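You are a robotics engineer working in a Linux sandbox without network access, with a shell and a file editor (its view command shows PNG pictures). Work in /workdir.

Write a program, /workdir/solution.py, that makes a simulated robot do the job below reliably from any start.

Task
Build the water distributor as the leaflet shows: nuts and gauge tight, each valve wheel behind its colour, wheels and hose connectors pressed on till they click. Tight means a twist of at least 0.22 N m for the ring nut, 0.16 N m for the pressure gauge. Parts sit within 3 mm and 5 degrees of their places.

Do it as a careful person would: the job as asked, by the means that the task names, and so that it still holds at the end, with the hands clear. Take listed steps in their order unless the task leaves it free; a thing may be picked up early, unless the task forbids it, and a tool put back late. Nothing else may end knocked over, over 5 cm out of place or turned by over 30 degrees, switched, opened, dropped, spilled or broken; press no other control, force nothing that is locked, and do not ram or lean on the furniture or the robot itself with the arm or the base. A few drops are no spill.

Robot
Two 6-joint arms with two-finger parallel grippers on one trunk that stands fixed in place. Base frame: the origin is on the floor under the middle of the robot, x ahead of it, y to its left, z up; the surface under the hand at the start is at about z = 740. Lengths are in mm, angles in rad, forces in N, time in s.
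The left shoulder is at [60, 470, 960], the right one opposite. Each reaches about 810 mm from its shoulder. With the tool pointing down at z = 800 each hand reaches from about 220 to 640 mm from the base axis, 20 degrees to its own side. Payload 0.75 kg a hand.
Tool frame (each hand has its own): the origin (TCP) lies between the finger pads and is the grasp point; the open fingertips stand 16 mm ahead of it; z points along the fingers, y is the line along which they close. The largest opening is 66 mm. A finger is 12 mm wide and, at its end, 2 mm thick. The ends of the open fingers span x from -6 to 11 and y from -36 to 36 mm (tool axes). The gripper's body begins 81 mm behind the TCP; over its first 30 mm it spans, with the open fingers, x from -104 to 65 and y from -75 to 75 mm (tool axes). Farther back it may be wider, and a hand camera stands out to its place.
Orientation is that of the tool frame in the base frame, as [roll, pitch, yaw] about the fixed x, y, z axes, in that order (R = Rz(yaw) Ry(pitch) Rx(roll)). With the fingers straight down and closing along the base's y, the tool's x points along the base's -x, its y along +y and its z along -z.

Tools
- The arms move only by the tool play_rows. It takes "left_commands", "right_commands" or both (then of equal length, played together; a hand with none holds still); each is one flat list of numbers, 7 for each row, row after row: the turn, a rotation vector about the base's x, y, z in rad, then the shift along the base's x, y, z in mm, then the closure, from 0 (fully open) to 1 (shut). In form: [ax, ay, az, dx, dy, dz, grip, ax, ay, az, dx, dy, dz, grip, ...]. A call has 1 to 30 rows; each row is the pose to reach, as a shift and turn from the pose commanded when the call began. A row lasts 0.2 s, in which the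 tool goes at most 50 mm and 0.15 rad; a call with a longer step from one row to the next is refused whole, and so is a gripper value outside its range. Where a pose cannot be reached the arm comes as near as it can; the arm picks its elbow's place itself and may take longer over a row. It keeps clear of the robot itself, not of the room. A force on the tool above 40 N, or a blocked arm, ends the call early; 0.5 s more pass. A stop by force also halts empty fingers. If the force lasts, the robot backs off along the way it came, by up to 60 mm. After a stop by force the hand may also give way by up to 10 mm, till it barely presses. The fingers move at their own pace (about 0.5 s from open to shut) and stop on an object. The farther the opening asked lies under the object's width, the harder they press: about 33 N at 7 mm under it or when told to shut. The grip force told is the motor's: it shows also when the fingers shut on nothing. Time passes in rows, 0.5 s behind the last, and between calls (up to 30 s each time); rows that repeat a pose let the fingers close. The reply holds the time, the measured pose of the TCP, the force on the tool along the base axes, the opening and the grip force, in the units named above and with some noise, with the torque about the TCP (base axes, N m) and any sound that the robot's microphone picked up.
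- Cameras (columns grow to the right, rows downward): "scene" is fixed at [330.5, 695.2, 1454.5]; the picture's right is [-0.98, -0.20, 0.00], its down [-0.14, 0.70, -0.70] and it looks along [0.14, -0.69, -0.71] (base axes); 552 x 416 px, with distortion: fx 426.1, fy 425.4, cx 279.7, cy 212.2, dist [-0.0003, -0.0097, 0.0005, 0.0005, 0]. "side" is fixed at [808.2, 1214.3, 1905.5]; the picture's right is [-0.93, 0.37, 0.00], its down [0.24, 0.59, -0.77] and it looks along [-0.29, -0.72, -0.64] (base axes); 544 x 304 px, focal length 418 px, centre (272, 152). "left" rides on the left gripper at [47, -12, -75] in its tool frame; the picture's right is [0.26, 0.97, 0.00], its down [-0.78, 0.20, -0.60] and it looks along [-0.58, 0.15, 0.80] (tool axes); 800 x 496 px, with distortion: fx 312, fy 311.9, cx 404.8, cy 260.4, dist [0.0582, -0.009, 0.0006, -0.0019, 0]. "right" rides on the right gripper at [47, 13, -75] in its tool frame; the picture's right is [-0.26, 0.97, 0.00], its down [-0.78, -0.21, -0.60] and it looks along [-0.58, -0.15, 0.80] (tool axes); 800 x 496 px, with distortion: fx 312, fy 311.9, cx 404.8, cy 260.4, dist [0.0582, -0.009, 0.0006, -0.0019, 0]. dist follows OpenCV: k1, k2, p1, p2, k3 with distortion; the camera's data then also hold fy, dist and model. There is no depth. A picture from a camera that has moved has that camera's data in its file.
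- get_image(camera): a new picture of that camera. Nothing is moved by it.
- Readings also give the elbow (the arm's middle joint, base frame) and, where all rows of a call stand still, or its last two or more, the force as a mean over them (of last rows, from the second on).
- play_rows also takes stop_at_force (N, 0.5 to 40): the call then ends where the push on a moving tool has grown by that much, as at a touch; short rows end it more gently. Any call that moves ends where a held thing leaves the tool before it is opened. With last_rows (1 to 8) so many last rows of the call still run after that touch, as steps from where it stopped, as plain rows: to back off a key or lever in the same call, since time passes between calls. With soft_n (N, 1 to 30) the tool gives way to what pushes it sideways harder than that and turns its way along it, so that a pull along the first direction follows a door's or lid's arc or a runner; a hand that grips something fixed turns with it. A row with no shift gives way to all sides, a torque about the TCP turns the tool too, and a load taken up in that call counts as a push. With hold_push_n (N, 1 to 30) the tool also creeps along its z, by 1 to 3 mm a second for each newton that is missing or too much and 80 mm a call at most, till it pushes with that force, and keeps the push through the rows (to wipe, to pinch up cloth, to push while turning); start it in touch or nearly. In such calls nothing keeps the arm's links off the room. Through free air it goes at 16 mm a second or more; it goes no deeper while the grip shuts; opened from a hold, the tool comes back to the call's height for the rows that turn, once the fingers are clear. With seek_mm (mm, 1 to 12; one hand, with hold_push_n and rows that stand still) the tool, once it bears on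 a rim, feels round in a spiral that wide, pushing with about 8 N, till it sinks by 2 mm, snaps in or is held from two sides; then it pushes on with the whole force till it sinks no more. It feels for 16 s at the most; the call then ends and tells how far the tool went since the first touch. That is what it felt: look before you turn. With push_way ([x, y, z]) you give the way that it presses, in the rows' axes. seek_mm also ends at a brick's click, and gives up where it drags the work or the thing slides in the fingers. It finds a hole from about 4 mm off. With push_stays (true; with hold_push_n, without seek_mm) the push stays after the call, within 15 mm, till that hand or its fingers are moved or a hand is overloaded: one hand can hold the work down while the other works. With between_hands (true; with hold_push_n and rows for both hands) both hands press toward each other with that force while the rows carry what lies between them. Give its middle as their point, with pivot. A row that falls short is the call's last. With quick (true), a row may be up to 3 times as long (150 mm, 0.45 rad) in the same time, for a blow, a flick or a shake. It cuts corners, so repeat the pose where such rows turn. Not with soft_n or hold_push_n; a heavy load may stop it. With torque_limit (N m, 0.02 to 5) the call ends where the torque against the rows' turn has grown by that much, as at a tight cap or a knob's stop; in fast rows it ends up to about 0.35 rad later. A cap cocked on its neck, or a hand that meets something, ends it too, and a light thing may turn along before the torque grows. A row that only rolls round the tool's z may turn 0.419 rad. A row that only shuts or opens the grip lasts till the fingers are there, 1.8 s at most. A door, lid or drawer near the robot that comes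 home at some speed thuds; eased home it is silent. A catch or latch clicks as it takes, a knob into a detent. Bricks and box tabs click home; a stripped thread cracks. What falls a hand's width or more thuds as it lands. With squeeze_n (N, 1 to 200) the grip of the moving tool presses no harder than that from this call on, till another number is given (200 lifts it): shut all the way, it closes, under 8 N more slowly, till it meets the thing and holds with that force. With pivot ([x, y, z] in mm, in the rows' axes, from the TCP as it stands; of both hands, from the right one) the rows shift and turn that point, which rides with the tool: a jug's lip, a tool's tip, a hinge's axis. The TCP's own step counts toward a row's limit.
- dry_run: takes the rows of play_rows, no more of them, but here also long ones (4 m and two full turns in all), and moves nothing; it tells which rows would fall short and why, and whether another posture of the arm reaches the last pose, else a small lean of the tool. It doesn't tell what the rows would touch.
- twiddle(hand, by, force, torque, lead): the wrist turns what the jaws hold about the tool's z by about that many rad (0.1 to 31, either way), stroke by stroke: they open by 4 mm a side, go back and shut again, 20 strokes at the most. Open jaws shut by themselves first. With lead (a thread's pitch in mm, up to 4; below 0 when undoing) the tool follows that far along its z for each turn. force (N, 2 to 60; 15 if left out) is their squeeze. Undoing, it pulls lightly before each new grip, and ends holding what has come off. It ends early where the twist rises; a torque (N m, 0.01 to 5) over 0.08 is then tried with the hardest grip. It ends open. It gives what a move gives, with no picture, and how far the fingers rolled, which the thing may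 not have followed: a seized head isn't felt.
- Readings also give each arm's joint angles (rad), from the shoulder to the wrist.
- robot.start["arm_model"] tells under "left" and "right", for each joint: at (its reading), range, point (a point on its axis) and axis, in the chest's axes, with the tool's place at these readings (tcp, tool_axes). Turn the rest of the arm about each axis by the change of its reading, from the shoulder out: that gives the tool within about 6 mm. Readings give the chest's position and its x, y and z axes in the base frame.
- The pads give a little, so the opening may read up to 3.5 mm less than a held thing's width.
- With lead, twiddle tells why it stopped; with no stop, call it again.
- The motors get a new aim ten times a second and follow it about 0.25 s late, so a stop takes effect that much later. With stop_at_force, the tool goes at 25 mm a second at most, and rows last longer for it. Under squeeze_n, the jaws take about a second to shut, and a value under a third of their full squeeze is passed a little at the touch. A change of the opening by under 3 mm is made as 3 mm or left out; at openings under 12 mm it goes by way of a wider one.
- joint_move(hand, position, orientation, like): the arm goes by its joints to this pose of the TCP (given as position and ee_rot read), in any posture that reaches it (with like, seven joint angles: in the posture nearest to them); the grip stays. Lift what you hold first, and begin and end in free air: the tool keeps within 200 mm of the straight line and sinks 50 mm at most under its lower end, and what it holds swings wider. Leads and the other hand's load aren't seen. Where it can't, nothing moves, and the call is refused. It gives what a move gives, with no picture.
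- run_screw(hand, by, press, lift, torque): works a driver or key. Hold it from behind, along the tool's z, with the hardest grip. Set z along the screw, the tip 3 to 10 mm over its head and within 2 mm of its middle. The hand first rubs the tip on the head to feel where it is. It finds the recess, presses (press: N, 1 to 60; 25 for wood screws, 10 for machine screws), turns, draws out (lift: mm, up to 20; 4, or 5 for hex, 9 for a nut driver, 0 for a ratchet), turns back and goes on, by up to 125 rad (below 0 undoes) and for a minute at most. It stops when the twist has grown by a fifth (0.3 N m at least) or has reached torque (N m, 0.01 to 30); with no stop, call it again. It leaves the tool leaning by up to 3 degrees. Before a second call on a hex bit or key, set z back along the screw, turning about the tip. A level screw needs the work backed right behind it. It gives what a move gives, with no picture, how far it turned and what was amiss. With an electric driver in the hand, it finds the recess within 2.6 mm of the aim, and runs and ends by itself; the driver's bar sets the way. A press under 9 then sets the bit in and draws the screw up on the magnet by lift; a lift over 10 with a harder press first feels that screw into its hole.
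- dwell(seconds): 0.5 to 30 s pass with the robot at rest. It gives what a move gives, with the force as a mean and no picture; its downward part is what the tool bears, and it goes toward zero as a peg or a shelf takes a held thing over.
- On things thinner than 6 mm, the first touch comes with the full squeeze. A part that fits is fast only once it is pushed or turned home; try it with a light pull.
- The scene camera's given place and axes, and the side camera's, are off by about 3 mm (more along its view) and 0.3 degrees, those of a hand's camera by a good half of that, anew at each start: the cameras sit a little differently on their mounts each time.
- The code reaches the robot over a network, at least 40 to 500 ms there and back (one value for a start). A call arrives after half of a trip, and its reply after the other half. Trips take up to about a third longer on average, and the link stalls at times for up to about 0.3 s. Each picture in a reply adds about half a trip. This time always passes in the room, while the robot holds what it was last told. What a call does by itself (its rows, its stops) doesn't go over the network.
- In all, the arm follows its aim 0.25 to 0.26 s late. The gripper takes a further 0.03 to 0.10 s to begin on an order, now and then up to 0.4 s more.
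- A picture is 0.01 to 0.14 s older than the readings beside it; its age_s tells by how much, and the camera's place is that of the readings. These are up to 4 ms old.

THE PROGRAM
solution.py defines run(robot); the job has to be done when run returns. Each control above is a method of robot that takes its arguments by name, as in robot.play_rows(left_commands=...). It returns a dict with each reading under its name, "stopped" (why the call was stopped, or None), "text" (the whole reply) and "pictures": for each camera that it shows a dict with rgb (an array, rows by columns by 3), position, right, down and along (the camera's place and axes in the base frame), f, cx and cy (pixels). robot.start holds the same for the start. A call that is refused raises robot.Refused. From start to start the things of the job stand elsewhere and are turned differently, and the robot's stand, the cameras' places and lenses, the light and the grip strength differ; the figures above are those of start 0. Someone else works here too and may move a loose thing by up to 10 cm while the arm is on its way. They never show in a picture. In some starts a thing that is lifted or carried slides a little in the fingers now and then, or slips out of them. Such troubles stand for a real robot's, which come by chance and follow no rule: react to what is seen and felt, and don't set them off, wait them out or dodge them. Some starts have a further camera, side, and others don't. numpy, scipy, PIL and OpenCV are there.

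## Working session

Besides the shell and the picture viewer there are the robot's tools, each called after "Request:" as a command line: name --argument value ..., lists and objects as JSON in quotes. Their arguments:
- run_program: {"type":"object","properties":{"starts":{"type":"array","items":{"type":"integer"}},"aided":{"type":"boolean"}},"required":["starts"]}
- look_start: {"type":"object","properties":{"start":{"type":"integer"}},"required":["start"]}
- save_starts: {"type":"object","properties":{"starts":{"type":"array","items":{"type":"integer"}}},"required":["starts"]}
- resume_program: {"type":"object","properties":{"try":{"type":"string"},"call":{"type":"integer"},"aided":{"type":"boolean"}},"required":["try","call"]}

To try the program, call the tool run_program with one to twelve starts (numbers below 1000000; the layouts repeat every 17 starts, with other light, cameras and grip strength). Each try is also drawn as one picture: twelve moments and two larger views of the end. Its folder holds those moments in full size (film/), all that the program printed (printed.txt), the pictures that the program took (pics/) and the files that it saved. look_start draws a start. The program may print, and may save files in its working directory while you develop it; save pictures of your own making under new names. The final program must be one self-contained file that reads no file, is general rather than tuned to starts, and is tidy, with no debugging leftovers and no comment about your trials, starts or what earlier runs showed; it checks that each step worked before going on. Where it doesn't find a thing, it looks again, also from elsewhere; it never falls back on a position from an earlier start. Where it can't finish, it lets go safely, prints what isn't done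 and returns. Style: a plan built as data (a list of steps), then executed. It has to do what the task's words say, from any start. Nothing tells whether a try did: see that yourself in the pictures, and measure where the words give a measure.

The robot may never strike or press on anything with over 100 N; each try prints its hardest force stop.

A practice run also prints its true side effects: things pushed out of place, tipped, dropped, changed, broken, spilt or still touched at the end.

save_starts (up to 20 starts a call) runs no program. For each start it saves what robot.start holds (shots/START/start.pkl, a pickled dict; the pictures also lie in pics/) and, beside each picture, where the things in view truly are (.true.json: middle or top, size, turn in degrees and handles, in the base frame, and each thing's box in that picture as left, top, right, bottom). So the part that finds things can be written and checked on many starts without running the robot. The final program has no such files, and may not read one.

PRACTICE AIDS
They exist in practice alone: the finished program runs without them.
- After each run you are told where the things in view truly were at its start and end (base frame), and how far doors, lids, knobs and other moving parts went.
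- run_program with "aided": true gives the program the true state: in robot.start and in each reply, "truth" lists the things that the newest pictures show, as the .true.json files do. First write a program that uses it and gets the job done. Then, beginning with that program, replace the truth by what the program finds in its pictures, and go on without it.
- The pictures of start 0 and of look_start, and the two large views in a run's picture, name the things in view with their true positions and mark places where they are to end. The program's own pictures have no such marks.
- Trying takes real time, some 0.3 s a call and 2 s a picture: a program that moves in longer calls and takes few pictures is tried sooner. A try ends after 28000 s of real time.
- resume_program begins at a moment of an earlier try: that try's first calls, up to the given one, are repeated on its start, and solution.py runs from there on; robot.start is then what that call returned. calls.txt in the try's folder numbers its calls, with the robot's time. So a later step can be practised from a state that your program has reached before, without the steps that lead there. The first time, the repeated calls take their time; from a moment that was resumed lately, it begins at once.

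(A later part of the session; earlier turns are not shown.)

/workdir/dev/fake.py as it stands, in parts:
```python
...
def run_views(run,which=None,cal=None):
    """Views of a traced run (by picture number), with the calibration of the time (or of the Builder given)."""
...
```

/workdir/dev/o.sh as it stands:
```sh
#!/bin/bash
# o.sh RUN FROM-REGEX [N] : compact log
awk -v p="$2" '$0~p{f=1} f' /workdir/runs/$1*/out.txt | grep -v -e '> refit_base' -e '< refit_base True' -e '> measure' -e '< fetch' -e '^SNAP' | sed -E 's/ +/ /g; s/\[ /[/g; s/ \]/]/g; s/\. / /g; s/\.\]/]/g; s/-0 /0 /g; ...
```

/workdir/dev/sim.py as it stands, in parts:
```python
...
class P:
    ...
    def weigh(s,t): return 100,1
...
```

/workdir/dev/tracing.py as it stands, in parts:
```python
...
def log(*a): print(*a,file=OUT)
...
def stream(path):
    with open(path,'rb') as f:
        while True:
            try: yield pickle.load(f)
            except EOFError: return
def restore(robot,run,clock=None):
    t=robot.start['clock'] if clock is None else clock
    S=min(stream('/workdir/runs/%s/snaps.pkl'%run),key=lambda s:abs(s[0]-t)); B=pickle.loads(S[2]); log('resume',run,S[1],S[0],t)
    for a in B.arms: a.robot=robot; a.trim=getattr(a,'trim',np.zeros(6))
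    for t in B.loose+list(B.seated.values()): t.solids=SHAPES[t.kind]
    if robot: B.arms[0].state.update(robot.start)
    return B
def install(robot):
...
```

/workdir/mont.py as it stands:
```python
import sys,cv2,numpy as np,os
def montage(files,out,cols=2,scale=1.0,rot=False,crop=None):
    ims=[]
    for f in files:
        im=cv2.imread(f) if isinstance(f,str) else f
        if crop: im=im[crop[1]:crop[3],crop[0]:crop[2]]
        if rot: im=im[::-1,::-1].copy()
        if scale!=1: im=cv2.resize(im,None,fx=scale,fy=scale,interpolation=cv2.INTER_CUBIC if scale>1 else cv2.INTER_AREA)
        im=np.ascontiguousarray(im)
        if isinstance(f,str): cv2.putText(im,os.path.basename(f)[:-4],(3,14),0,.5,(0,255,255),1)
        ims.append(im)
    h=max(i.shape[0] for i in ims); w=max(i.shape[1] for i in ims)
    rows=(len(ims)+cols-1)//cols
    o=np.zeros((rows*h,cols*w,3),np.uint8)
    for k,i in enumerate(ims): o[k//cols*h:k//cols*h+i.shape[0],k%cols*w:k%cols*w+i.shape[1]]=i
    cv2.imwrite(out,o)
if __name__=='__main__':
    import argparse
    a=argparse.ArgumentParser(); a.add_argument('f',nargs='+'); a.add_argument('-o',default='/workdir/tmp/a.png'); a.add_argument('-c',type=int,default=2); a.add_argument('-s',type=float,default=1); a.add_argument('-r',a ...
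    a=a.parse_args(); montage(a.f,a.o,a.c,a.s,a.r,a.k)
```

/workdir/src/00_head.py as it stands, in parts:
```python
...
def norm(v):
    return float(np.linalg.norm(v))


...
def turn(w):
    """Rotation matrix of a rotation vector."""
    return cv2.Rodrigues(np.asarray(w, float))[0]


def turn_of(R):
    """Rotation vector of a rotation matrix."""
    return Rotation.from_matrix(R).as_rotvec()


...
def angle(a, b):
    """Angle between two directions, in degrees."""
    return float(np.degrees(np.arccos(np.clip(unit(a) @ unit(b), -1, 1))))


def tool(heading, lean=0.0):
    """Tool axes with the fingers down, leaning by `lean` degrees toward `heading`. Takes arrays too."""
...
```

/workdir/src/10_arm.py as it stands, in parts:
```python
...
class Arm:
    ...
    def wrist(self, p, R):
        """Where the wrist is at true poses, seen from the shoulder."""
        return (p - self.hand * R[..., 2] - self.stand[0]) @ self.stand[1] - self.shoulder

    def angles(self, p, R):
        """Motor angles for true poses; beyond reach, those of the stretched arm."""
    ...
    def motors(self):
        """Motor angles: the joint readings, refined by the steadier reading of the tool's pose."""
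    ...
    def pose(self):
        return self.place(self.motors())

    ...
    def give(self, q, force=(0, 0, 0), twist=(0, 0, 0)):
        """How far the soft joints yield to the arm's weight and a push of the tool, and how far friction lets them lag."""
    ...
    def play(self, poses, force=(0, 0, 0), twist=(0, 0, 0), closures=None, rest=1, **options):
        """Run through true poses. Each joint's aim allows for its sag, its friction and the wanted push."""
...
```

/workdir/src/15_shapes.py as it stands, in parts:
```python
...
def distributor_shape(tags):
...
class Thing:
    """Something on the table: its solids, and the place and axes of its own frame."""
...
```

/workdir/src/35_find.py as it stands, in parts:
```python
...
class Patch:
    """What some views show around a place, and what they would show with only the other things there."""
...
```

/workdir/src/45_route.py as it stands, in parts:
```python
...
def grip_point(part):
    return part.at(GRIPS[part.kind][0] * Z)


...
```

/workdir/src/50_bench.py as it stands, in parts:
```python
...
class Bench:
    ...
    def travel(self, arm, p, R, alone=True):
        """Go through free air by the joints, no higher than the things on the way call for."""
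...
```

```bash
cd /workdir && cat dev/fake.py dev/show.py; python3 - <<'E'
import sys; sys.path.insert(0,'dev')
from tracing import *
for i,e in enumerate(stream('runs/035_start5/views.pkl')):
    if i in (9,10,11,12,13):
        for t in e['truth']:
            if ('insert' in t['name'] ) or 'distrib' in t['name']: print(i,t)
        print()
E
```

```text
from lib import *
class FakeRobot:
    def __init__(s,start): s.start=start
def old_views(run):
    st=pickle.load(open(run+'/start.pkl','rb')); rb=FakeRobot(st); state=dict(st)
    arms=[Arm(rb,s,state) for s in('left','right')]; V=[]
    for e in pickle.load(open(run+'/log.pkl','rb')):
        if e['cam'] in('left','right'):
            state.update(e['read']); V.append(View(arms[e['cam']=='right'],e['pic'])); V[-1].truth=e.get('truth'); V[-1].tag=e.get('tag')
    return arms,V
def stat_masks(arms,V):
    M={}
    for a in arms:
        g=np.array([cv2.cvtColor(v.rgb,cv2.COLOR_RGB2GRAY) for v in V if v.arm is a and v.width>60])
        M[a.side]=~cv2.dilate((np.percentile(g,85,axis=0)<60).astype(np.uint8),np.ones((9,9))).astype(bool)
    View.clear=lambda s,m=0:M[s.arm.side]
def cal_views(run):
    arms,V=old_views(run)
    for a,(o,m) in zip(arms,pickle.load(open(run+'/cal.pkl','rb'))): a.offsets,a.mount=o,m
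    for v in V: v.locate()
    for a in arms: a.tint=table_tint([v for v in V if v.arm is a])
    return arms,V

PAL=np.array([(170,190,200),(0,120,220),(0,150,0),(0,0,0),(255,255,255),(0,0,255),(255,80,0),(0,255,255),(200,200,0),(150,150,255),(120,0,120),(60,60,60)],np.uint8)
def labels(v): return PAL[np.where(v.free[::2,::2],v.stuff,HIDDEN)][::-1,::-1]
sys.path.insert(0,'/workdir'); from mont import montage

def stream_(path):
    with open(path,'rb') as f:
        while True:
            try: yield pickle.load(f)
            except EOFError: return
def run_views(run,which=None,cal=None):
    """Views of a traced run (by picture number), with the calibration of the time (or of the Builder given)."""
    run='/workdir/runs/'+run; st=pickle.load(open(run+'/start.pkl','rb')); state=dict(st)
    if 'arm_model' not in st: st['arm_model']=pickle.load(open('/workdir/runs/031_start1/start.pkl','rb'))['arm_model']
    arms=[Arm(FakeRobot(st),s,state) for s in('left','right')]; V=[]
    files=[f for f in sorted(glob.glob(run+'/pics/*.png'),key=lambda f:int(os.path.basename(f).split('_')[0])) if not os.path.basename(f).startswith('000')]
    E=list(stream_(run+'/views.pkl')); files=files[len(files)-len(E):]
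    for i,(e,f) in enumerate(zip(E,files)):
        if which is not None and i not in which: continue
        k=int(e['cam']=='right'); a=arms[k]; state.update(e['read'])
        a.offsets,a.mount,a.stand,a.tint=e['cal'] if cal is None else (lambda b:(b.offsets,b.mount,b.stand,b.tint))(cal.arms[k])
        v=View(a,dict(e['pic'],rgb=cv2.imread(f)[...,::-1].copy())); v.e=e; v.n=i; V.append(v)
    return arms,V
"""show.py RUN pic[:radius] ... : crops of traced pictures around the held part or TCP, with the models drawn in."""
import sys; sys.path.insert(0,'/workdir/dev')
from dims import *
run=sys.argv[1]; args=[a for a in sys.argv[2:] if a[0]!='-']; ims=[]
nums=[int(a.split(':')[0]) for a in args]; arms,V=run_views(run,set(nums)); V={v.n:v for v in V}
for a in args:
    v=V[int(a.split(':')[0])]; T=[Thing(k,p,R,distributor_shape([RED,BLUE,YELLOW,WHITE]) if k=='distributor' else None) for k,p,R in v.e['things'] or [] if k!='leaflet']
    if v.e['hold']:
        k,p,R=v.e['hold']; h=Thing(k,v.p+v.tool@p,v.tool@R); old=min((t for t in T if t.kind==k),key=lambda t:norm(t.p-h.p)) if '-k' in sys.argv else None; T=[t for t in T if t is not old]+[h]
    if '-n' in sys.argv: T=[]
    if ':' in a:
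        x=a.split(':'); im=crop(v,T,v.p+(float(x[2]) if x[2:] else 25)*v.tool[:,2],float(x[1]),520,False).copy()
    else: im=draw(v,T,(255*(v.rgb[...,::-1]/255.)**.7).astype(np.uint8).copy(),1,False)[::-1,::-1].copy()
    cv2.putText(im,str(v.n),(5,22),0,.8,(0,255,255),2); ims.append(im)
montage(ims,'/workdir/tmp/a.png',3 if ':' in args[0] else 2)
9 {'name': 'water distributor', 'centre': [444.0, 48.0, 767.0], 'size': [357.0, 124.0, 54.0], 'yaw': -91.0, 'tilt': 0, 'foot_top_z': [740.0, 794.0]}
9 {'name': 'valve insert', 'centre': [477.0, 49.0, 801.0], 'size': [24.0, 24.0, 42.0], 'yaw': -73.0, 'tilt': 4, 'foot_top_z': [779.0, 823.0]}
9 {'name': 'valve insert', 'centre': [567.0, 24.0, 761.0], 'size': [24.0, 24.0, 42.0], 'yaw': 123.0, 'tilt': 0, 'foot_top_z': [740.0, 782.0]}
9 {'name': 'valve insert', 'centre': [479.0, 115.0, 800.0], 'size': [24.0, 24.0, 42.0], 'yaw': -58.0, 'tilt': 0, 'foot_top_z': [779.0, 821.0]}
9 {'name': 'valve insert', 'centre': [480.0, -17.0, 848.0], 'size': [24.0, 24.0, 42.0], 'yaw': -34.0, 'tilt': 1, 'foot_top_z': [826.0, 869.0]}

10 {'name': 'water distributor', 'centre': [444.0, 48.0, 767.0], 'size': [357.0, 124.0, 54.0], 'yaw': -91.0, 'tilt': 0, 'foot_top_z': [740.0, 794.0]}
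10 {'name': 'valve insert', 'centre': [477.0, 49.0, 801.0], 'size': [24.0, 24.0, 42.0], 'yaw': -73.0, 'tilt': 4, 'foot_top_z': [779.0, 823.0]}
10 {'name': 'valve insert', 'centre': [567.0, 24.0, 761.0], 'size': [24.0, 24.0, 42.0], 'yaw': 123.0, 'tilt': 0, 'foot_top_z': [740.0, 782.0]}
10 {'name': 'valve insert', 'centre': [479.0, 115.0, 800.0], 'size': [24.0, 24.0, 42.0], 'yaw': -58.0, 'tilt': 0, 'foot_top_z': [779.0, 821.0]}
10 {'name': 'valve insert', 'centre': [476.0, -17.0, 846.0], 'size': [24.0, 24.0, 42.0], 'yaw': -34.0, 'tilt': 13, 'foot_top_z': [823.0, 870.0]}

11 {'name': 'water distributor', 'centre': [444.0, 48.0, 767.0], 'size': [357.0, 124.0, 54.0], 'yaw': -91.0, 'tilt': 0, 'foot_top_z': [740.0, 794.0]}
11 {'name': 'valve insert', 'centre': [477.0, 49.0, 801.0], 'size': [24.0, 24.0, 42.0], 'yaw': -73.0, 'tilt': 4, 'foot_top_z': [779.0, 823.0]}
11 {'name': 'valve insert', 'centre': [567.0, 24.0, 761.0], 'size': [24.0, 24.0, 42.0], 'yaw': 123.0, 'tilt': 0, 'foot_top_z': [740.0, 782.0]}
11 {'name': 'valve insert', 'centre': [479.0, 115.0, 800.0], 'size': [24.0, 24.0, 42.0], 'yaw': -58.0, 'tilt': 0, 'foot_top_z': [779.0, 821.0]}
11 {'name': 'valve insert', 'centre': [473.0, -13.0, 838.0], 'size': [24.0, 24.0, 42.0], 'yaw': -34.0, 'tilt': 14, 'foot_top_z': [814.0, 862.0]}

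12 {'name': 'water distributor', 'centre': [444.0, 48.0, 767.0], 'size': [357.0, 124.0, 54.0], 'yaw': -91.0, 'tilt': 0, 'foot_top_z': [740.0, 794.0]}
12 {'name': 'valve insert', 'centre': [477.0, 49.0, 801.0], 'size': [24.0, 24.0, 42.0], 'yaw': -73.0, 'tilt': 4, 'foot_top_z': [779.0, 823.0]}
12 {'name': 'valve insert', 'centre': [567.0, 24.0, 761.0], 'size': [24.0, 24.0, 42.0], 'yaw': 123.0, 'tilt': 0, 'foot_top_z': [740.0, 782.0]}
12 {'name': 'valve insert', 'centre': [479.0, 115.0, 800.0], 'size': [24.0, 24.0, 42.0], 'yaw': -58.0, 'tilt': 0, 'foot_top_z': [779.0, 821.0]}
12 {'name': 'valve insert', 'centre': [477.0, -17.0, 856.0], 'size': [24.0, 24.0, 42.0], 'yaw': -34.0, 'tilt': 12, 'foot_top_z': [832.0, 879.0]}

13 {'name': 'water distributor', 'centre': [444.0, 48.0, 767.0], 'size': [357.0, 124.0, 54.0], 'yaw': -91.0, 'tilt': 0, 'foot_top_z': [740.0, 794.0]}
13 {'name': 'valve insert', 'centre': [477.0, 49.0, 801.0], 'size': [24.0, 24.0, 42.0], 'yaw': -73.0, 'tilt': 4, 'foot_top_z': [779.0, 823.0]}
13 {'name': 'valve insert', 'centre': [567.0, 24.0, 761.0], 'size': [24.0, 24.0, 42.0], 'yaw': 123.0, 'tilt': 0, 'foot_top_z': [740.0, 782.0]}
13 {'name': 'valve insert', 'centre': [479.0, 115.0, 800.0], 'size': [24.0, 24.0, 42.0], 'yaw': -58.0, 'tilt': 0, 'foot_top_z': [779.0, 821.0]}
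13 {'name': 'valve insert', 'centre': [476.0, -17.0, 855.0], 'size': [24.0, 24.0, 42.0], 'yaw': -34.0, 'tilt': 13, 'foot_top_z': [831.0, 878.0]}
```

```bash
cd /workdir && python3 dev/show.py 035_start5 9:45 10:45 11:45 -k && cp tmp/a.png tmp/b.png && python3 dev/show.py 035_start5 9:45 10:45 11:45 -n && python3 -c "
import cv2,numpy as np
cv2.imwrite('tmp/a.png',np.vstack([cv2.imread('tmp/a.png'),cv2.imread('tmp/b.png')]))"
```

```text
(no output)
```

View /workdir/tmp/a.png

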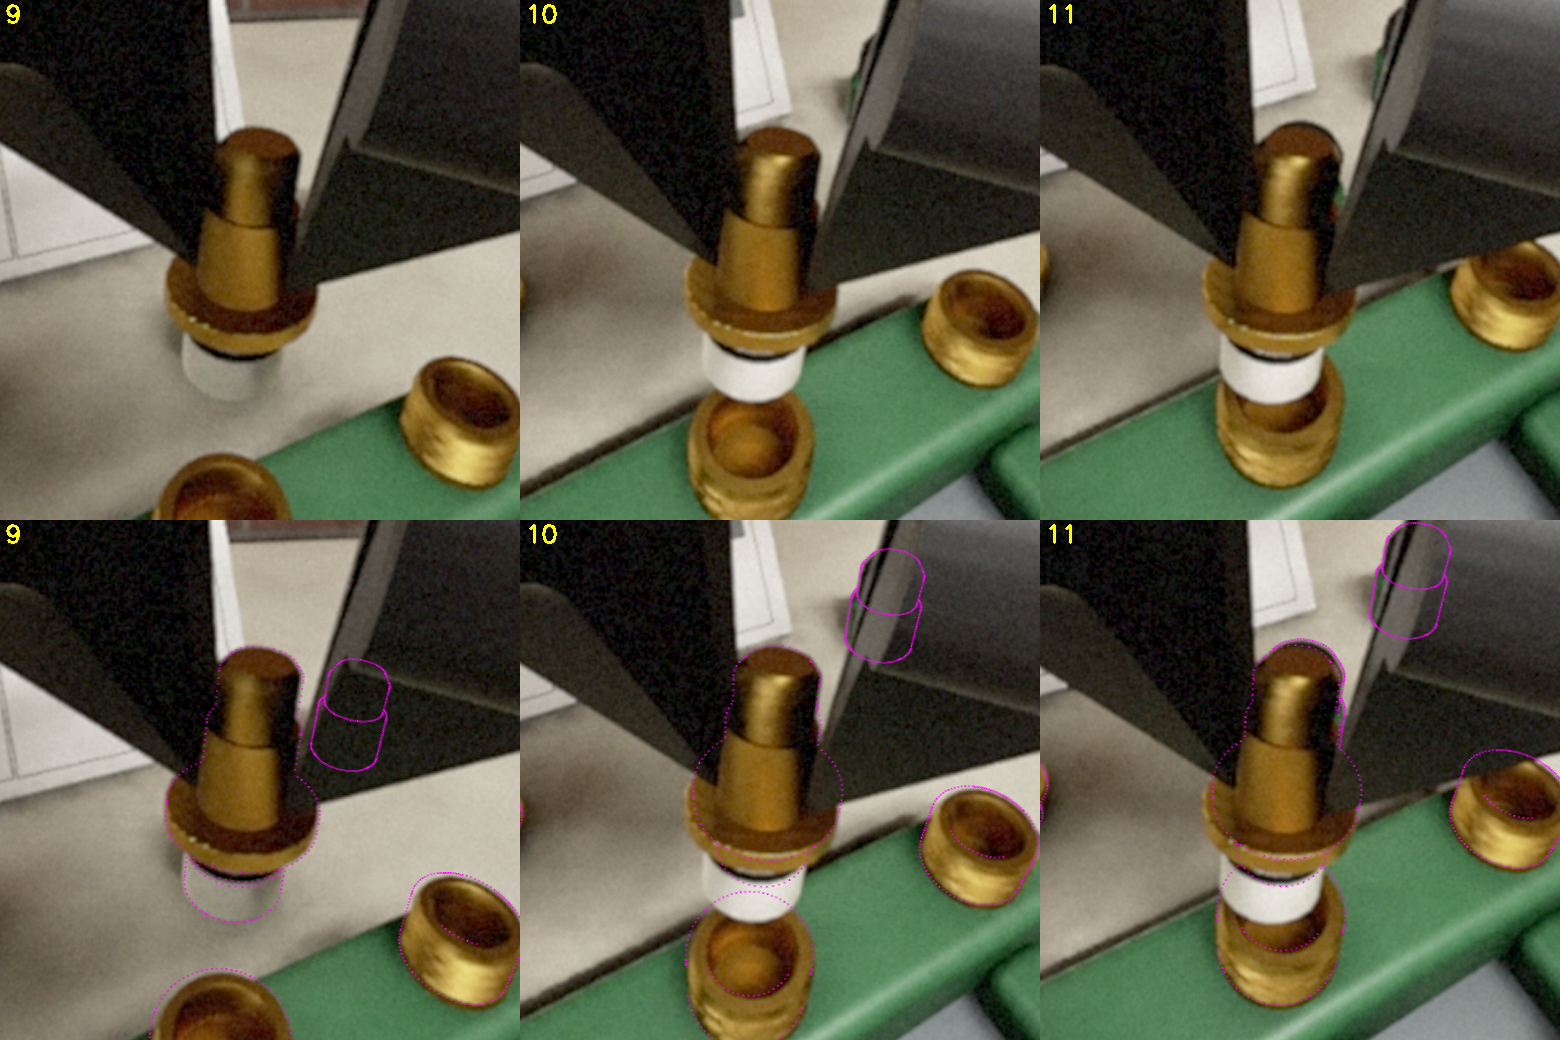

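```bash
cd /workdir && dev/o.sh 035 'put_on insert 1' 112; python3 - <<'E'
import sys; sys.path.insert(0,'dev')
from tracing import *
for i,e in enumerate(stream('runs/035_start5/views.pkl')):
    if i<9: print(i,[(t['centre'],t['tilt']) for t in e['truth'] if 'insert' in t['name'] and t['centre'][2]>790])
E
```

```text
> put_on insert 1
 > fetch insert [422]
 > pick insert[262.5 235 740.2] t0 <L [262 235 767] h0 l-4 s-4 sw0 r-1 c0.2/0.2>
  151 R11 [265.1 -420.8 949.3] h-0.2 l-0.6 F [0 2 -3] T-0.04 w66.0 
  155 L12 [261.8 236.1 817.4] h-0.0 l-3.8 F [-3 4 1] T-0.04 w66.0 
  pic 0 left 
 fit insert d [0.3 0.16 0] [0 0 0] e1.00
  157 L3 [261.6 235.4 817.2] h0.1 l-3.8 F [-2 3 0] T0 w27.0 
  160 L10 [264.1 233.8 768.4] h0.4 l-3.8 F [0 0 3] T0 w27.0 
  161 L2 [261.7 234.2 767.1] h-0.2 l-4.1 F [2 -2 0] T0.05 w27.0 
  163 L2 [262.5 236.4 766.5] h-0.3 l-4.2 F [0 0 0] T0.03 w27.0 
  164 L2 [262.5 238.4 766.6] h0.5 l-4.1 F [-2 3 -0] T-0.03 w27.0 
  166 L2 [263.5 234.2 767.7] h-0.0 l-3.7 F [-2 3 -0] T0.04 w27.0 
  167 L2 [261.4 233.8 767.7] h-0.1 l-4.2 F [-1 -1 1] T0.05 w27.0 
  168 L2 [263.7 234.2 767.8] h-0.2 l-4.0 F [1 -2 1] T0.1 w27.0 
  170 L3 [263.7 234.3 767.8] h-0.3 l-4.0 F [1 -2 1] T0.09 w12.7 
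  172 L7 [261.7 236.4 781.5] h-0.5 l-4.0 F [-1 0 -4] T-0.02 w12.7 
 > carry L [422]
  179 L30 [441.6 127.1 838.8] h-153.5 l-1.8 F [-6 5 -0] T0.05 w12.7 
  183 L12 seat[3.1 -2.3 50.2] h164.8 l-4.4 F [-2 2 1] T0.04 w12.7 
  pic 1 left 
 heldfit insert d [0.07 0.22 -0.36] [0.03 -1.36 0] e0.91
 pinch [3.5 0 9.62] slant -4.0 y -0.0
 fit distributor d [0.05 -0.06 -0.01] [0 0 0.23] e0.93
 < carry <L [478 116 806] h165 l-4 s-4 sw0 r-1 c0.2/0.2>
 > engage L insert 1 165.00
  186 L7 seat[1.2 -0.7 21.2] h165.1 l-3.8 F [0 0 2] T-0.04 w12.7 
  188 L7 seat[0.4 -0.6 21.3] h165.1 l-3.9 F [0 0 1] T-0.04 w12.7 
  191 L7 seat[0.6 0.1 13.4] h165.0 l-3.9 F [-1 1 5] T-0.01 w12.7 
  193 L7 seat[0.2 0 12.9] h165.1 l-4.0 F [-3 3 5] T-0.02 w12.7 
  196 L7 seat[-0.2 0.3 12.9] h165.0 l-4.1 F [-3 2 5] T-0.03 w12.7 
  198 L7 seat[-1.4 0.3 12.7] h165.0 l-3.8 F [-4 4 6] T0.07 w12.7 
  200 L7 seat[-1 0.1 11.4] h165.0 l-3.6 F [-6 5 5] T0.02 w12.7 
 < engage [477.1 116.2 779]
 > push L [473.1 117.3 815.3] [3]
  202 L2 seat[-0.6 -0.2 10] h165.0 l-4.0 F [5 -4 8] T-0.02 w12.7 
  203 L2 seat[-1.1 0.4 6.4] h164.9 l-3.7 F [-2 1 14] T-0.03 w12.7 
  204 L2 seat[-0.7 0.5 4.6] h164.9 l-3.9 F [2 -3 13] T0 w12.7 
  206 L2 seat[-0.9 0 -0.4] h164.9 l-3.8 F [2 -1 20] T0.05 w12.7 
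  207 L2 seat[-0.9 -0.1 -0.6] h164.9 l-3.9 F [6 -4 16] T0.07 w12.7 
  209 L2 seat[-0.8 0 -2.1] h164.9 l-3.9 F [0 0 21] T0.03 w12.7 
  210 L2 seat[-0.8 0 -2.1] h164.9 l-3.9 F [4 -3 21] T0.04 w12.7 
  211 L2 seat[-0.8 0 -2.1] h164.9 l-3.9 F [1 0 21] T0.05 w12.7 
  213 L2 seat[-0.8 0 -2.2] h164.9 l-3.9 F [0 0 23] T0.09 w12.7 
  214 L3 seat[-1 0.2 -1.9] h164.9 l-3.9 F [-2 2 -2] T-0.03 w12.7 
  216 L3 seat[-1.9 0.9 -1.9] h165.0 l-3.6 F [-3 2 -0] T0.02 w26.7 
  218 L7 seat[-2.4 0.6 69.2] h165.1 l-3.6 F [0 1 -3] T-0.03 w26.7 
 > inspect L insert 1 insert[477.3 116.1 776.8] t0
  220 L3 seat[-2.5 0.2 69.7] h165.1 l-3.6 F [0 0 -2] T0.03 w65.7 
  pic 2 left 
 fit distributor d [0 -0.04 -0.02] [0 0 -0.05] e0.90
 fit insert d [-0.01 -0.03 1.56] [0 0 0] e1.00
 < inspect 1.56
 > press_top insert 1 insert[478.2 116 780.5] t0
  228 L30 seat[-4.7 1.8 87.4] h-25.0 l3.3 F [2 -2 -3] T-0.06 w65.7 
  234 L25 seat[2.6 -3.8 102.8] h104.8 l-9.0 F [8 -7 -1] T-0.08 w65.7 
  pic 3 left 
 fit distributor d [0.54 0.06 -0.01] [0 0 0.04] e0.90
  237 L3 seat[2.4 -3.5 102.7] h104.8 l-9.0 F [8 -6 -0] T0.01 w0.0 
  240 L10 seat[3.2 -1.3 54.9] h105.5 l-7.9 F [2 -1 1] T0.04 w0.0 
  242 L2 seat[-1 -5.9 54.9] h105.0 l-7.9 F [1 1 -1] T-0.07 w0.0 
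  243 L2 seat[0.4 -5.8 56.5] h105.0 l-7.8 F [-4 4 0] T-0.05 w0.0 
  244 L2 seat[2.1 -5.9 56.6] h105.2 l-8.1 F [0 -2 1] T-0.01 w0.0 
  246 L2 seat[1.3 -4.8 53.5] h105.0 l-8.2 F [4 -4 0] T0.04 w0.0 
 > push L [478.9 115.4 837.3] [3]
  247 L2 seat[-0.6 -3.9 49.8] h104.8 l-7.9 F [1 0 7] T0.03 w0.0 
  249 L2 seat[-0.5 -4 49.5] h104.9 l-8.0 F [0 1 15] T0.04 w0.0 
  250 L2 seat[-0.3 -4 49.5] h104.8 l-8.0 F [2 -1 21] T-0.01 w0.0 
  251 L2 seat[-0.3 -4 49.4] h104.8 l-8.0 F [-2 2 25] T-0.05 w0.0 
  253 L2 seat[-0.2 -4 49.3] h104.9 l-8.0 F [2 0 30] T-0.01 w0.0 
  254 L2 seat[-0.3 -4 49.3] h104.9 l-8.0 F [-5 5 28] T0.01 w0.0 
  256 L2 seat[-0.3 -4 49.3] h105.0 l-8.0 F [-2 2 32] T-0.07 w0.0 
  257 L3 seat[-0.6 -3.9 49.7] h105.0 l-8.0 F [3 -2 4] T0.04 w0.0 
  259 L7 seat[-3 -3.2 91] h104.6 l-7.6 F [1 -1 -4] T0 w0.0 
  261 L3 seat[-3 -3.6 92.3] h104.7 l-7.8 F [2 -2 -2] T-0.03 w65.7 
 > inspect L insert 1 insert[478.7 116.1 780.6] t0
  pic 4 left 
 fit distributor d [-0.06 -0.07 -0.01] [0 0 0.03] e0.89
 fit insert d [-0.02 -0.02 -0.4] [0 0 0] e0.80
 < inspect 1.16
> put_on insert 2
 > fetch insert [312]
 > pick insert[423.8 485.6 740.1] t0 <L [424 486 767] h75 l16 s16 sw0 r-1 c0.3/0.3>
  267 L17 [426.8 486.9 815] h75.0 l15.6 F [4 -1 -2] T0.07 w65.7 
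  pic 5 left 
 fit insert d [0.09 0.5 0] [0 0 -0] e0.90
  269 L3 [426.9 486.9 815.4] h75.0 l15.7 F [4 -1 -4] T0.06 w26.7 
  272 L10 [424.2 489 768.1] h74.9 l16.3 F [1 0 1] T0 w26.7 
  274 L2 [421.7 485.7 765.8] h75.0 l16.0 F [-5 1 1] T-0.08 w26.7 
  275 L2 [423.3 484.9 765.7] h75.1 l15.8 F [-1 0 -3] T0.03 w26.7 
  276 L2 [422.7 486.5 767] h75.2 l16.0 F [1 -1 -4] T0.03 w26.7 
  278 L2 [422.3 486.7 767.2] h75.5 l16.0 F [-2 0 -1] T0.02 w26.7 
  279 L2 [427 486.5 768.2] h74.7 l16.2 F [0 0 1] T0.03 w26.7 
  281 L2 [425.5 486 767.5] h75.0 l16.0 F [4 -1 1] T-0.01 w26.7 
  282 L3 [425.1 486.2 768.4] h75.2 l16.0 F [0 0 0] T0.07 w12.7 
  285 L7 [425 484.3 784.3] h75.2 l15.7 F [2 0 -5] T0 w12.7 
 > carry L [312]
  291 L26 seat[0.3 2 47.4] h-44.8 l16.1 F [-5 4 1] T0.07 w12.7 
  pic 6 left 
 heldfit insert d [-0.05 0.29 -0.55] [0.07 -2.09 -0.02] e0.92
 pinch [3.33 0 10.17] slant 16.0 y -0.0
 fit distributor d [-0.36 0.34 -0.02] [0 0 -0.08] e0.89
 < carry <L [478 50 806] h315 l16 s16 sw0 r-1 c0.3/0.3>
 > engage L insert 2 315.00
  294 L7 seat[1.3 -1.1 22.5] h-45.3 l16.2 F [0 0 1] T0 w12.7 
  297 L7 seat[0.4 -0.3 20.5] h-45.2 l16.2 F [2 -1 2] T-0.04 w12.7 
  299 L7 seat[-0.3 -0.2 11.4] h-45.2 l16.3 F [-2 1 2] T-0.02 w12.7 
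 < engage [477.4 50.1 779]
 > push L [477.6 49.8 816.7] [3]
  301 L2 seat[0.1 -0.8 9.3] h-45.3 l16.3 F [-4 6 7] T-0.01 w12.7 
  302 L2 seat[0.2 -0.7 7.6] h-45.3 l16.4 F [1 -3 14] T0 w12.7 
  303 L2 seat[0.3 -0.8 5] h-45.3 l16.2 F [-3 5 17] T0.03 w12.7 
0 []
1 [([483.0, 112.0, 850.0], 1)]
2 [([479.0, 115.0, 800.0], 0)]
3 [([479.0, 115.0, 800.0], 0)]
4 [([479.0, 115.0, 800.0], 0)]
5 [([479.0, 115.0, 800.0], 0)]
6 [([479.0, 51.0, 849.0], 3), ([479.0, 115.0, 800.0], 0)]
7 [([477.0, 49.0, 801.0], 4), ([479.0, 115.0, 800.0], 0)]
8 [([477.0, 49.0, 801.0], 4), ([479.0, 115.0, 800.0], 0)]
```

```bash
cd /workdir && cat dev/dims.py | head -40; cat dev/lib.py | head -30; for r in 032 033 034 035; do python3 - <<E
import sys; sys.path.insert(0,'dev')
from tracing import *
import glob
for d in glob.glob('runs/${r}_*'):
    if os.path.exists(d+'/views.pkl'): print(d,[(i,e['hold'][0]) for i,e in enumerate(stream(d+'/views.pkl')) if e['hold']])
E
done
```

```text
import sys; sys.path.insert(0,'/workdir/dev')
from fake import *
from mont import montage
def samp(im,uv): 
    sh=uv.shape[:-1]; u=uv.reshape(-1,2).astype(np.float32); n=len(u); pad=(-n)%1000
    o=cv2.remap(im,np.r_[u,np.zeros((pad,2),np.float32)].reshape(-1,1000,2),None,cv2.INTER_LINEAR)
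    return o.reshape(n+pad,-1)[:n].reshape(*sh,-1)
def outline(v,th,things,gap=1.5,allv=False):
    eye=(v.C-th.p)@th.R; E=[s.edges(eye,gap) for s in th.solids]
    P=np.vstack([e[0] for e in E])@th.R.T+th.p; T=np.vstack([e[1] for e in E])@th.R.T
    d=np.linalg.norm(P-v.C,axis=1); m=unit(np.cross(T,P-v.C))*.12
    far,st,ix=cast(things,v.C,unit(np.r_[P+m,P-m]-v.C)); far=far.reshape(2,-1); st=st.reshape(2,-1)
    ok=(far.min(0)>d-3.5)&((st[0]!=st[1])|allv)
    return P[ok],m[ok],st[:,ok]
def draw(v,things,im=None,s=1,allv=True,off=(0,0)):
    for th in things:
        P,m,st=outline(v,th,things,1.0,allv)
        for u in v.project(P):
            if u[0]>-5000: cv2.circle(im,tuple((((u-off+.5)*s-.5)*16).astype(int)),4,(255,0,255),-1,cv2.LINE_AA,4)
    return im
def truth_things(truth):
    T=[]
    for t in truth:
        R=turn(Z*rad(t['yaw'])); c=np.array(t['centre']); c[2]=740
        if 'distrib' in t['name']: T.append(Thing('distributor',c,R,distributor_shape([RED,BLUE,YELLOW,WHITE])))
        elif t['tilt']<3:
            k={'valve insert':'insert','ring nut':'nut','pressure gauge':'gauge','hose connector':'connector'}.get(t['name'],t['name'].replace(' valve',''))
            T.append(Thing(k,c,R))
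    return T
def crop(v,things,c,rad_mm,size=400,allv=True):
    u=v.project(c); r=int(rad_mm*312/((c-v.C)@v.R[:,2])); o=(u-r).astype(int); s=size/(2*r)
    im=cv2.warpAffine(v.rgb[...,::-1],np.array([[s,0,(.5-o[0])*s-.5],[0,s,(.5-o[1])*s-.5]]),(size,size),flags=cv2.INTER_CUBIC)
    im=(255*(im/255.)**.65).astype(np.uint8).copy()
    return draw(v,things,im,s,allv,o)[::-1,::-1]
import glob,sys,pickle,time,os
for _f in sorted(glob.glob('/workdir/src/*.py')):
    exec(compile(open(_f).read(),_f,'exec'))
np.set_printoptions(precision=2,suppress=True,linewidth=200)
def extra(r):
    return ' | '.join(l for l in r['text'].split('\n') if not l.startswith(('clock','left_','right_','chest','left joints','right joints')))
class Rig:
    def __init__(s,robot,cal=None,resume=None):
        sys.stdout=open('out.txt','w',buffering=1)
        if 'arm_model' not in robot.start:
            st=pickle.load(open(os.path.dirname(cal)+'/start.pkl','rb')); robot.start['arm_model']=st['arm_model']; print('no arm model',list(robot.start))
        s.robot=robot; s.state=dict(robot.start); s.arms=[Arm(robot,h,s.state) for h in('left','right')]; s.log=[]; s.truth=robot.start.get('truth')
        pickle.dump(robot.start,open('start.pkl','wb'))
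        if cal:
            C=pickle.load(open(cal,'rb')); pickle.dump(C,open('cal.pkl','wb'))
            for a,(o,m) in zip(s.arms,C): a.offsets,a.mount=o,m
        for a in s.arms: a.closure=1.0 if a.read('gripper_force')>3 else max(0,1-a.width/66)
        s.T=load_things(os.path.dirname(cal)) if cal else []; s.snaps={}
        if resume:
            s.snaps=pickle.load(open('/workdir/runs/%s/snaps.pkl'%resume,'rb')); t=s.state['clock']
            k=min(s.snaps,key=lambda k:abs(k-t)); print('resume at',t,k); aa,s.T=pickle.loads(s.snaps[k]); s.snaps={j:v for j,v in s.snaps.items() if j<=k}
            for a,d in zip(s.arms,aa): a.aim,a.closure,a.held=d
        old=Arm.call
        def call(a,name,**kw):
            r=old(a,name,**kw); s.snap(); return r
        Arm.call=call
    def snap(s):
        s.snaps[s.state['clock']]=pickle.dumps(([(a.aim,a.closure,a.held) for a in s.arms],s.T)); pickle.dump(s.snaps,open('snaps.pkl','wb'))
    def pic(s,a,tag=''):
        c=a if isinstance(a,str) else a.side
runs/032_start5 [(31, 'insert'), (32, 'insert'), (33, 'insert'), (34, 'insert'), (35, 'insert'), (36, 'insert'), (68, 'insert'), (69, 'insert'), (70, 'insert'), (71, 'insert'), (72, 'insert'), (73, 'insert')]
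runs/034_start5 []
runs/035_start5 [(1, 'insert'), (6, 'insert'), (9, 'insert'), (10, 'insert'), (11, 'insert'), (12, 'insert'), (13, 'insert'), (14, 'insert')]
```

```bash
cd /workdir && cat > dev/held.py <<'E'
"""Score landscapes for the pose of a held part."""
import sys; sys.path.insert(0,'/workdir/dev')
from dims import *
import lib
def scene(v):
    T=[Thing(k,p,R,distributor_shape([RED,BLUE,YELLOW,WHITE]) if k=='distributor' else None) for k,p,R in v.e['things'] or [] if k!='leaflet']
    k,p,R=v.e['hold']; h=Thing(k,v.p+v.tool@p,v.tool@R)
    return h,[t for t in T if t.kind!=k or norm(t.p-h.p)>25]
def true_of(v,h):
    name={'insert':'insert','nut':'nut','gauge':'gauge','connector':'connector'}.get(h.kind,h.kind.split()[0])
    c=[t for t in v.e['truth'] if name in t['name'] and norm(np.array(t['centre'])-h.middle)<20]
    return c[0] if c else None
def posed(h,v,dx,dz,ds):
    c=grip_point(h); S=turn(v.tool[:,1]*rad(ds))
    return Thing(h.kind,c+S@(h.p-c)+v.tool@[dx,0,dz],S@h.R)
if __name__=='__main__':
    arms,V=run_views(sys.argv[1],set(map(int,sys.argv[2:])))
    for v in V:
        h,T=scene(v); t=true_of(v,h); print('pic',v.n,'true tilt',t and t['tilt'],'tilt now %.1f'%angle(h.axis,Z))
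        P=Patch([v],h.middle,34,T); R=[]
        for ds in range(-18,19,6):
            for dz in (-4,0,4):
                g=posed(h,v,0,dz,ds); e=fit(g,[v],T,[2.5,.5,2.5,.5,6,.5],v.tool,(2.5,1.5))
                R.append((e,*P.weigh(g),*((grip_point(g)-grip_point(h))@v.tool),np.degrees(turn_of(g.R@h.R.T))@v.tool[:,1],angle(g.axis,Z),ds,dz))
        R=np.array(sorted(R,reverse=True)); keep=[]
        for r in R:
            if all(norm((r-k)[3:7]*[1,1,1,.5])>1 for k in keep): keep.append(r)
        print(np.array(keep[:5]))
E
python3 dev/held.py 035_start5 1 6 9 10 11
```

```text
pic 1 true tilt 1 tilt now 0.4
[[  1.    88.36   0.91   1.66   0.12  -3.72  -5.49   5.08  -6.    -4.  ]
 [  1.    88.36   0.91   1.98   0.16  -4.38  -6.94   6.54 -12.    -4.  ]
 [  0.97  92.34   0.9   -0.58   0.2    1.19   3.54   3.94   6.     0.  ]
 [  0.95  88.36   0.91   0.63   0.2   -0.75  -3.28   2.88  -6.     0.  ]
 [  0.95  84.38   0.79  -0.59   0.16  -4.37   7.77   8.18   6.    -4.  ]]
pic 6 true tilt 3 tilt now 0.5
[[  0.96 156.98   0.89   2.28  -0.16  -5.82 -12.98  13.11  -6.    -4.  ]
 [  0.94 160.78   0.89   0.42   0.29  -1.16  -2.26   2.46  12.    -4.  ]
 [  0.92 154.9    0.9   -0.25   0.37   0.32  -1.52   1.73  -6.     4.  ]
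 [  0.9  156.98   0.89   1.56  -0.02  -4.5  -12.52  12.65 -18.     0.  ]
 [  0.88 154.72   0.89  -1.36   0.72   2.39   5.61   5.53  18.     0.  ]]
pic 9 true tilt 1 tilt now 0.5
[[  1.   187.59   0.88   0.61   0.16  -1.06  -2.51   2.64  -6.    -4.  ]
 [  0.97 183.61   0.87  -0.01   0.27   0.27  -1.25   1.38 -12.     4.  ]
 [  0.92 187.59   0.88  -0.42   0.31   0.78   0.57   0.61  12.     4.  ]
 [  0.82 158.73   0.86   2.12  -0.37  -5.2  -18.21  18.32 -12.    -4.  ]
 [  0.8  147.5    0.8   -1.37   0.22  -0.42 -15.17  15.28 -18.     0.  ]]
pic 10 true tilt 13 tilt now 0.5
[[  0.98 225.28   0.91   1.38  -0.12   0.26  13.41  12.93  12.     4.  ]
 [  0.96 225.28   0.91   1.76  -0.15  -0.86  12.94  12.46  18.    -4.  ]
 [  0.92 141.26   0.77   0.78  -0.04  -2.29  -4.51   4.99 -18.     0.  ]
 [  0.91 161.14   0.82   0.87   0.02  -2.56  -1.92   2.4   -6.    -4.  ]
 [  0.9  143.34   0.76   0.21   0.28  -2.1    0.25   0.23  12.    -4.  ]]
pic 11 true tilt 14 tilt now 0.2
[[  0.96 230.46   0.87   2.28  -0.34  -1.91  13.6   13.76  12.     0.  ]
 [  0.95 230.46   0.87   1.83  -0.25  -1.02  14.61  14.78  12.     4.  ]
 [  0.92 165.81   0.8    0.53  -0.12  -2.32   0.33   0.63   6.    -4.  ]
 [  0.89 174.28   0.9    3.56  -0.     0.8   -9.58   9.42   0.     4.  ]
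 [  0.88 150.6    0.76  -0.09  -0.01  -1.07   1.43   1.65   6.     0.  ]]
```

```bash
cd /workdir && cat > solution.py <<'E'
import sys; sys.path.insert(0,'/workdir/dev')
from tracing import *
import tracing
def run(robot):
    install(robot); B=restore(robot,'032_start5'); CUR['B']=B
    a=B.arms[0]; rng=np.random.default_rng(0); D=[]
    for lean in (14,20,28):
        R=tool(-45,lean); p0=np.array([477,-16,860.])-R@PAD
        p0=p0+ (np.array([1,-1,0])/2**.5)*-8
        B.travel(a,p0+30*Z,R); log('LEAN',lean,'spare',a.upper+a.fore-norm(a.wrist(p0,R)))
        for k in range(14):
            d=np.r_[rng.normal(size=2)*1.3*(k>3),0]
            a.play([(p0+d+z*Z,R) for z in (13,13,10,6,2,0)])
            q=a.motors(); g=a.angles(p0+d,R); m=a.pose()[0]-p0-d
            log('X',np.round([m@[.707,-.707,0],m@[.707,.707,0],m[2]],1),'q-g',np.round(np.degrees(q-g),2)[[1,2,4]],'aim-q-bend',np.round(np.degrees(a.aim-q-a.give(q)[0]),2)[[1,2,4]],'slack %.2f'%np.degrees(a.give(q)[1][1]),'rad %.1f'%(d@[.707,-.707,0]))
    print('ok')
E
```

```text
(no output)
```

Request:
resume_program --try "032_start5" --call 63 --aided true

```text
start 5: the program ran to its end; ended at 261 s after 46 calls; force stops 0; side effects: none; picture: runs/036_start5/film.png
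truly, at the start (base frame, mm): water distributor middle [444.0, 48.0, 767.0], turned -91.0 degrees; valve insert middle [429.0, 484.0, 761.0], turned 47.0 degrees; valve insert middle [567.0, 24.0, 761.0], turned 123.0 degrees; valve insert middle [265.0, 235.0, 761.0], turned 138.0 degrees; valve insert middle [427.0, 263.0, 761.0], turned 41.0 degrees; ring nut middle [313.0, 19.0, 747.0], turned 46.0 degrees; ring nut middle [296.0, -45.0, 747.0], turned -83.0 degrees; ring nut middle [399.0, -173.0, 747.0], turned -109.0 degrees; ring nut middle [305.0, -141.0, 747.0], turned -57.0 degrees; pressure gauge middle [298.0, 315.0, 755.0], turned -59.0 degrees; red valve wheel middle [500.0, 386.0, 749.0], turned -59.0 degrees; blue valve wheel middle [373.0, 304.0, 749.0], turned 6.0 degrees; yellow valve wheel middle [519.0, 287.0, 749.0], turned -117.0 degrees; white valve wheel middle [309.0, 389.0, 749.0], turned -74.0 degrees; hose connector middle [550.0, -69.0, 762.0], turned -85.0 degrees; hose connector middle [361.0, -295.0, 762.0], turned -74.0 degrees
truly, at the end (base frame, mm): water distributor middle [444.0, 48.0, 767.0], turned -91.0 degrees; valve insert middle [429.0, 484.0, 761.0], turned 47.0 degrees; valve insert middle [567.0, 24.0, 761.0], turned 123.0 degrees; valve insert middle [265.0, 235.0, 761.0], turned 138.0 degrees; valve insert middle [427.0, 263.0, 761.0], turned 41.0 degrees; ring nut middle [313.0, 19.0, 747.0], turned 46.0 degrees; ring nut middle [296.0, -45.0, 747.0], turned -83.0 degrees; ring nut middle [399.0, -173.0, 747.0], turned -109.0 degrees; ring nut middle [305.0, -141.0, 747.0], turned -57.0 degrees; pressure gauge middle [298.0, 315.0, 755.0], turned -59.0 degrees; red valve wheel middle [500.0, 386.0, 749.0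], turned -59.0 degrees; blue valve wheel middle [373.0, 304.0, 749.0], turned 6.0 degrees; yellow valve wheel middle [519.0, 287.0, 749.0], turned -117.0 degrees; white valve wheel middle [309.0, 389.0, 749.0], turned -74.0 degrees; hose connector middle [550.0, -69.0, 762.0], turned -85.0 degrees; hose connector middle [361.0, -295.0, 762.0], turned -74.0 degrees
ok
```

```bash
cd /workdir && grep -E '^(X|LEAN)' runs/036*/out.txt
```

```text
LEAN 14 spare 12.206059815735557
X [ 2.1 -1.   5.1] q-g [-0.17 -0.51 -0.03] aim-q-bend [-0.77  0.84 -0.04] slack 0.90 rad 0.0
X [ 1.2 -1.   1.9] q-g [-0.16  0.02 -0.32] aim-q-bend [1.02 0.31 0.25] slack 0.90 rad 0.0
X [ 1.4 -0.4 -0.1] q-g [-0.12  0.33 -0.7 ] aim-q-bend [0.98 0.   0.64] slack 0.90 rad 0.0
X [ 1.  -1.5 -0.5] q-g [-0.08  0.31 -0.62] aim-q-bend [0.96 0.02 0.55] slack 0.90 rad 0.0
X [ -0.2  -0.1 -10.3] q-g [ 0.38  1.2  -1.4 ] aim-q-bend [ 0.52 -0.87  1.33] slack 0.90 rad 0.5
X [ 2.4 -1.6  7.9] q-g [-0.64 -0.08 -0.37] aim-q-bend [-0.34  0.42  0.31] slack 0.90 rad -0.6
X [-0.6  1.  -4.2] q-g [-0.04  0.85 -0.68] aim-q-bend [ 0.93 -0.52  0.6 ] slack 0.90 rad -1.9
X [ 0.8 -0.4 -2.8] q-g [ 0.12  0.33 -0.65] aim-q-bend [0.72 0.   0.59] slack 0.90 rad -0.5
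X [ 2.5 -0.6  7. ] q-g [-0.4  -0.41 -0.14] aim-q-bend [-0.56  0.74  0.08] slack 0.90 rad -0.2
X [ 1.4 -3.1  0.4] q-g [-0.12  0.26 -0.7 ] aim-q-bend [1.   0.07 0.64] slack 0.90 rad -0.6
X [ 1.4 -3.2  0.7] q-g [-0.11  0.17 -0.6 ] aim-q-bend [0.98 0.17 0.54] slack 0.90 rad -1.4
X [ 1.2 -1.8 -1. ] q-g [ 0.23 -0.21 -0.27] aim-q-bend [0.67 0.54 0.2 ] slack 0.90 rad -0.9
X [ 1.8 -2.7  2.8] q-g [-0.1  -0.24 -0.31] aim-q-bend [0.99 0.57 0.25] slack 0.90 rad 0.7
X [2.4 0.9 8. ] q-g [-0.68 -0.02 -0.36] aim-q-bend [-0.25  0.35  0.3 ] slack 0.90 rad 0.2
LEAN 20 spare 33.84938740184259
X [0.2 0.6 1.7] q-g [-0.18  0.05 -0.01] aim-q-bend [ 1.04  0.28 -0.06] slack 0.86 rad 0.0
X [0.3 0.  1.7] q-g [-0.27  0.26 -0.31] aim-q-bend [1.14 0.07 0.24] slack 0.86 rad 0.0
X [-0.3 -0.5  1.7] q-g [-0.3   0.26 -0.13] aim-q-bend [1.16 0.07 0.06] slack 0.86 rad 0.0
X [0.  0.4 1.8] q-g [-0.3   0.27 -0.19] aim-q-bend [1.16 0.06 0.13] slack 0.86 rad 0.0
X [ 0.3 -0.8  1.2] q-g [-0.17  0.16 -0.25] aim-q-bend [1.03 0.17 0.18] slack 0.86 rad -0.5
X [-0.9 -3.3  1.2] q-g [-0.28  0.3  -0.07] aim-q-bend [1.14 0.03 0.  ] slack 0.86 rad -0.7
X [ 0.3 -2.1  1.4] q-g [-0.34  0.49 -0.61] aim-q-bend [ 1.2  -0.16  0.54] slack 0.86 rad -2.5
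X [ 0.1 -2.6  1.9] q-g [-0.32  0.3  -0.33] aim-q-bend [1.18 0.03 0.26] slack 0.86 rad 0.5
X [ 0.3 -0.1  2.3] q-g [-0.3   0.2  -0.19] aim-q-bend [1.17 0.13 0.13] slack 0.86 rad 0.5
X [-0.  -2.9  0.7] q-g [-0.22  0.35 -0.4 ] aim-q-bend [ 1.08 -0.02  0.33] slack 0.86 rad -0.5
X [-0.  -2.2  0.3] q-g [-0.2   0.38 -0.42] aim-q-bend [ 1.06 -0.05  0.36] slack 0.86 rad 0.4
X [ 0.3 -0.9  2.3] q-g [-0.13 -0.16  0.16] aim-q-bend [ 1.    0.49 -0.23] slack 0.87 rad 1.4
X [ 0.1 -1.2  0.4] q-g [-0.14  0.25 -0.29] aim-q-bend [1.   0.08 0.22] slack 0.86 rad -0.6
X [ 0.1 -0.3  1.1] q-g [-0.25  0.33 -0.34] aim-q-bend [1.11 0.   0.27] slack 0.86 rad -1.5
LEAN 28 spare 62.026211571557496
X [-0.1  0.5 -0.1] q-g [ 0.01 -0.02  0.06] aim-q-bend [ 0.8   0.35 -0.13] slack 0.82 rad 0.0
X [ 0.1  0.6 -0.2] q-g [-0.04  0.15 -0.22] aim-q-bend [0.86 0.18 0.15] slack 0.82 rad 0.0
X [-0.6  0.3 -1.6] q-g [-0.09  0.54 -0.56] aim-q-bend [ 0.9  -0.21  0.49] slack 0.81 rad 0.0
X [0.3 0.5 0.7] q-g [-0.   -0.14  0.14] aim-q-bend [ 0.82  0.47 -0.21] slack 0.82 rad 0.0
X [-0.3  0.8 -1.4] q-g [ 0.08  0.09 -0.05] aim-q-bend [ 0.74  0.24 -0.03] slack 0.82 rad 0.5
X [-0.2 -2.7 -0.9] q-g [ 0.09  0.01 -0.05] aim-q-bend [ 0.73  0.32 -0.02] slack 0.82 rad 0.2
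X [-0.2 -1.2 -0.3] q-g [-0.01  0.09 -0.11] aim-q-bend [0.83 0.24 0.04] slack 0.82 rad 2.6
X [-0.4 -2.4 -0.5] q-g [ 0.16 -0.31  0.45] aim-q-bend [ 0.65  0.64 -0.52] slack 0.82 rad -0.6
X [-0.5 -1.6 -1.1] q-g [-0.    0.23 -0.23] aim-q-bend [0.82 0.1  0.16] slack 0.82 rad 1.5
X [ 0.4 -2.   0. ] q-g [ 0.29 -0.63  0.6 ] aim-q-bend [ 0.53  0.96 -0.67] slack 0.82 rad 2.9
X [-0.1 -1.3 -0.3] q-g [ 0.11 -0.2   0.25] aim-q-bend [ 0.7   0.53 -0.32] slack 0.81 rad -1.5
X [ 0.3 -2.6  0.2] q-g [ 0.05 -0.08 -0.06] aim-q-bend [ 0.77  0.41 -0.01] slack 0.81 rad -1.8
X [ 0.2 -0.8  0.6] q-g [-0.04 -0.03 -0.01] aim-q-bend [ 0.85  0.36 -0.06] slack 0.82 rad 0.8
X [-0.   0.2  0.6] q-g [-0.09  0.07 -0.05] aim-q-bend [ 0.9   0.26 -0.02] slack 0.82 rad 0.7
```

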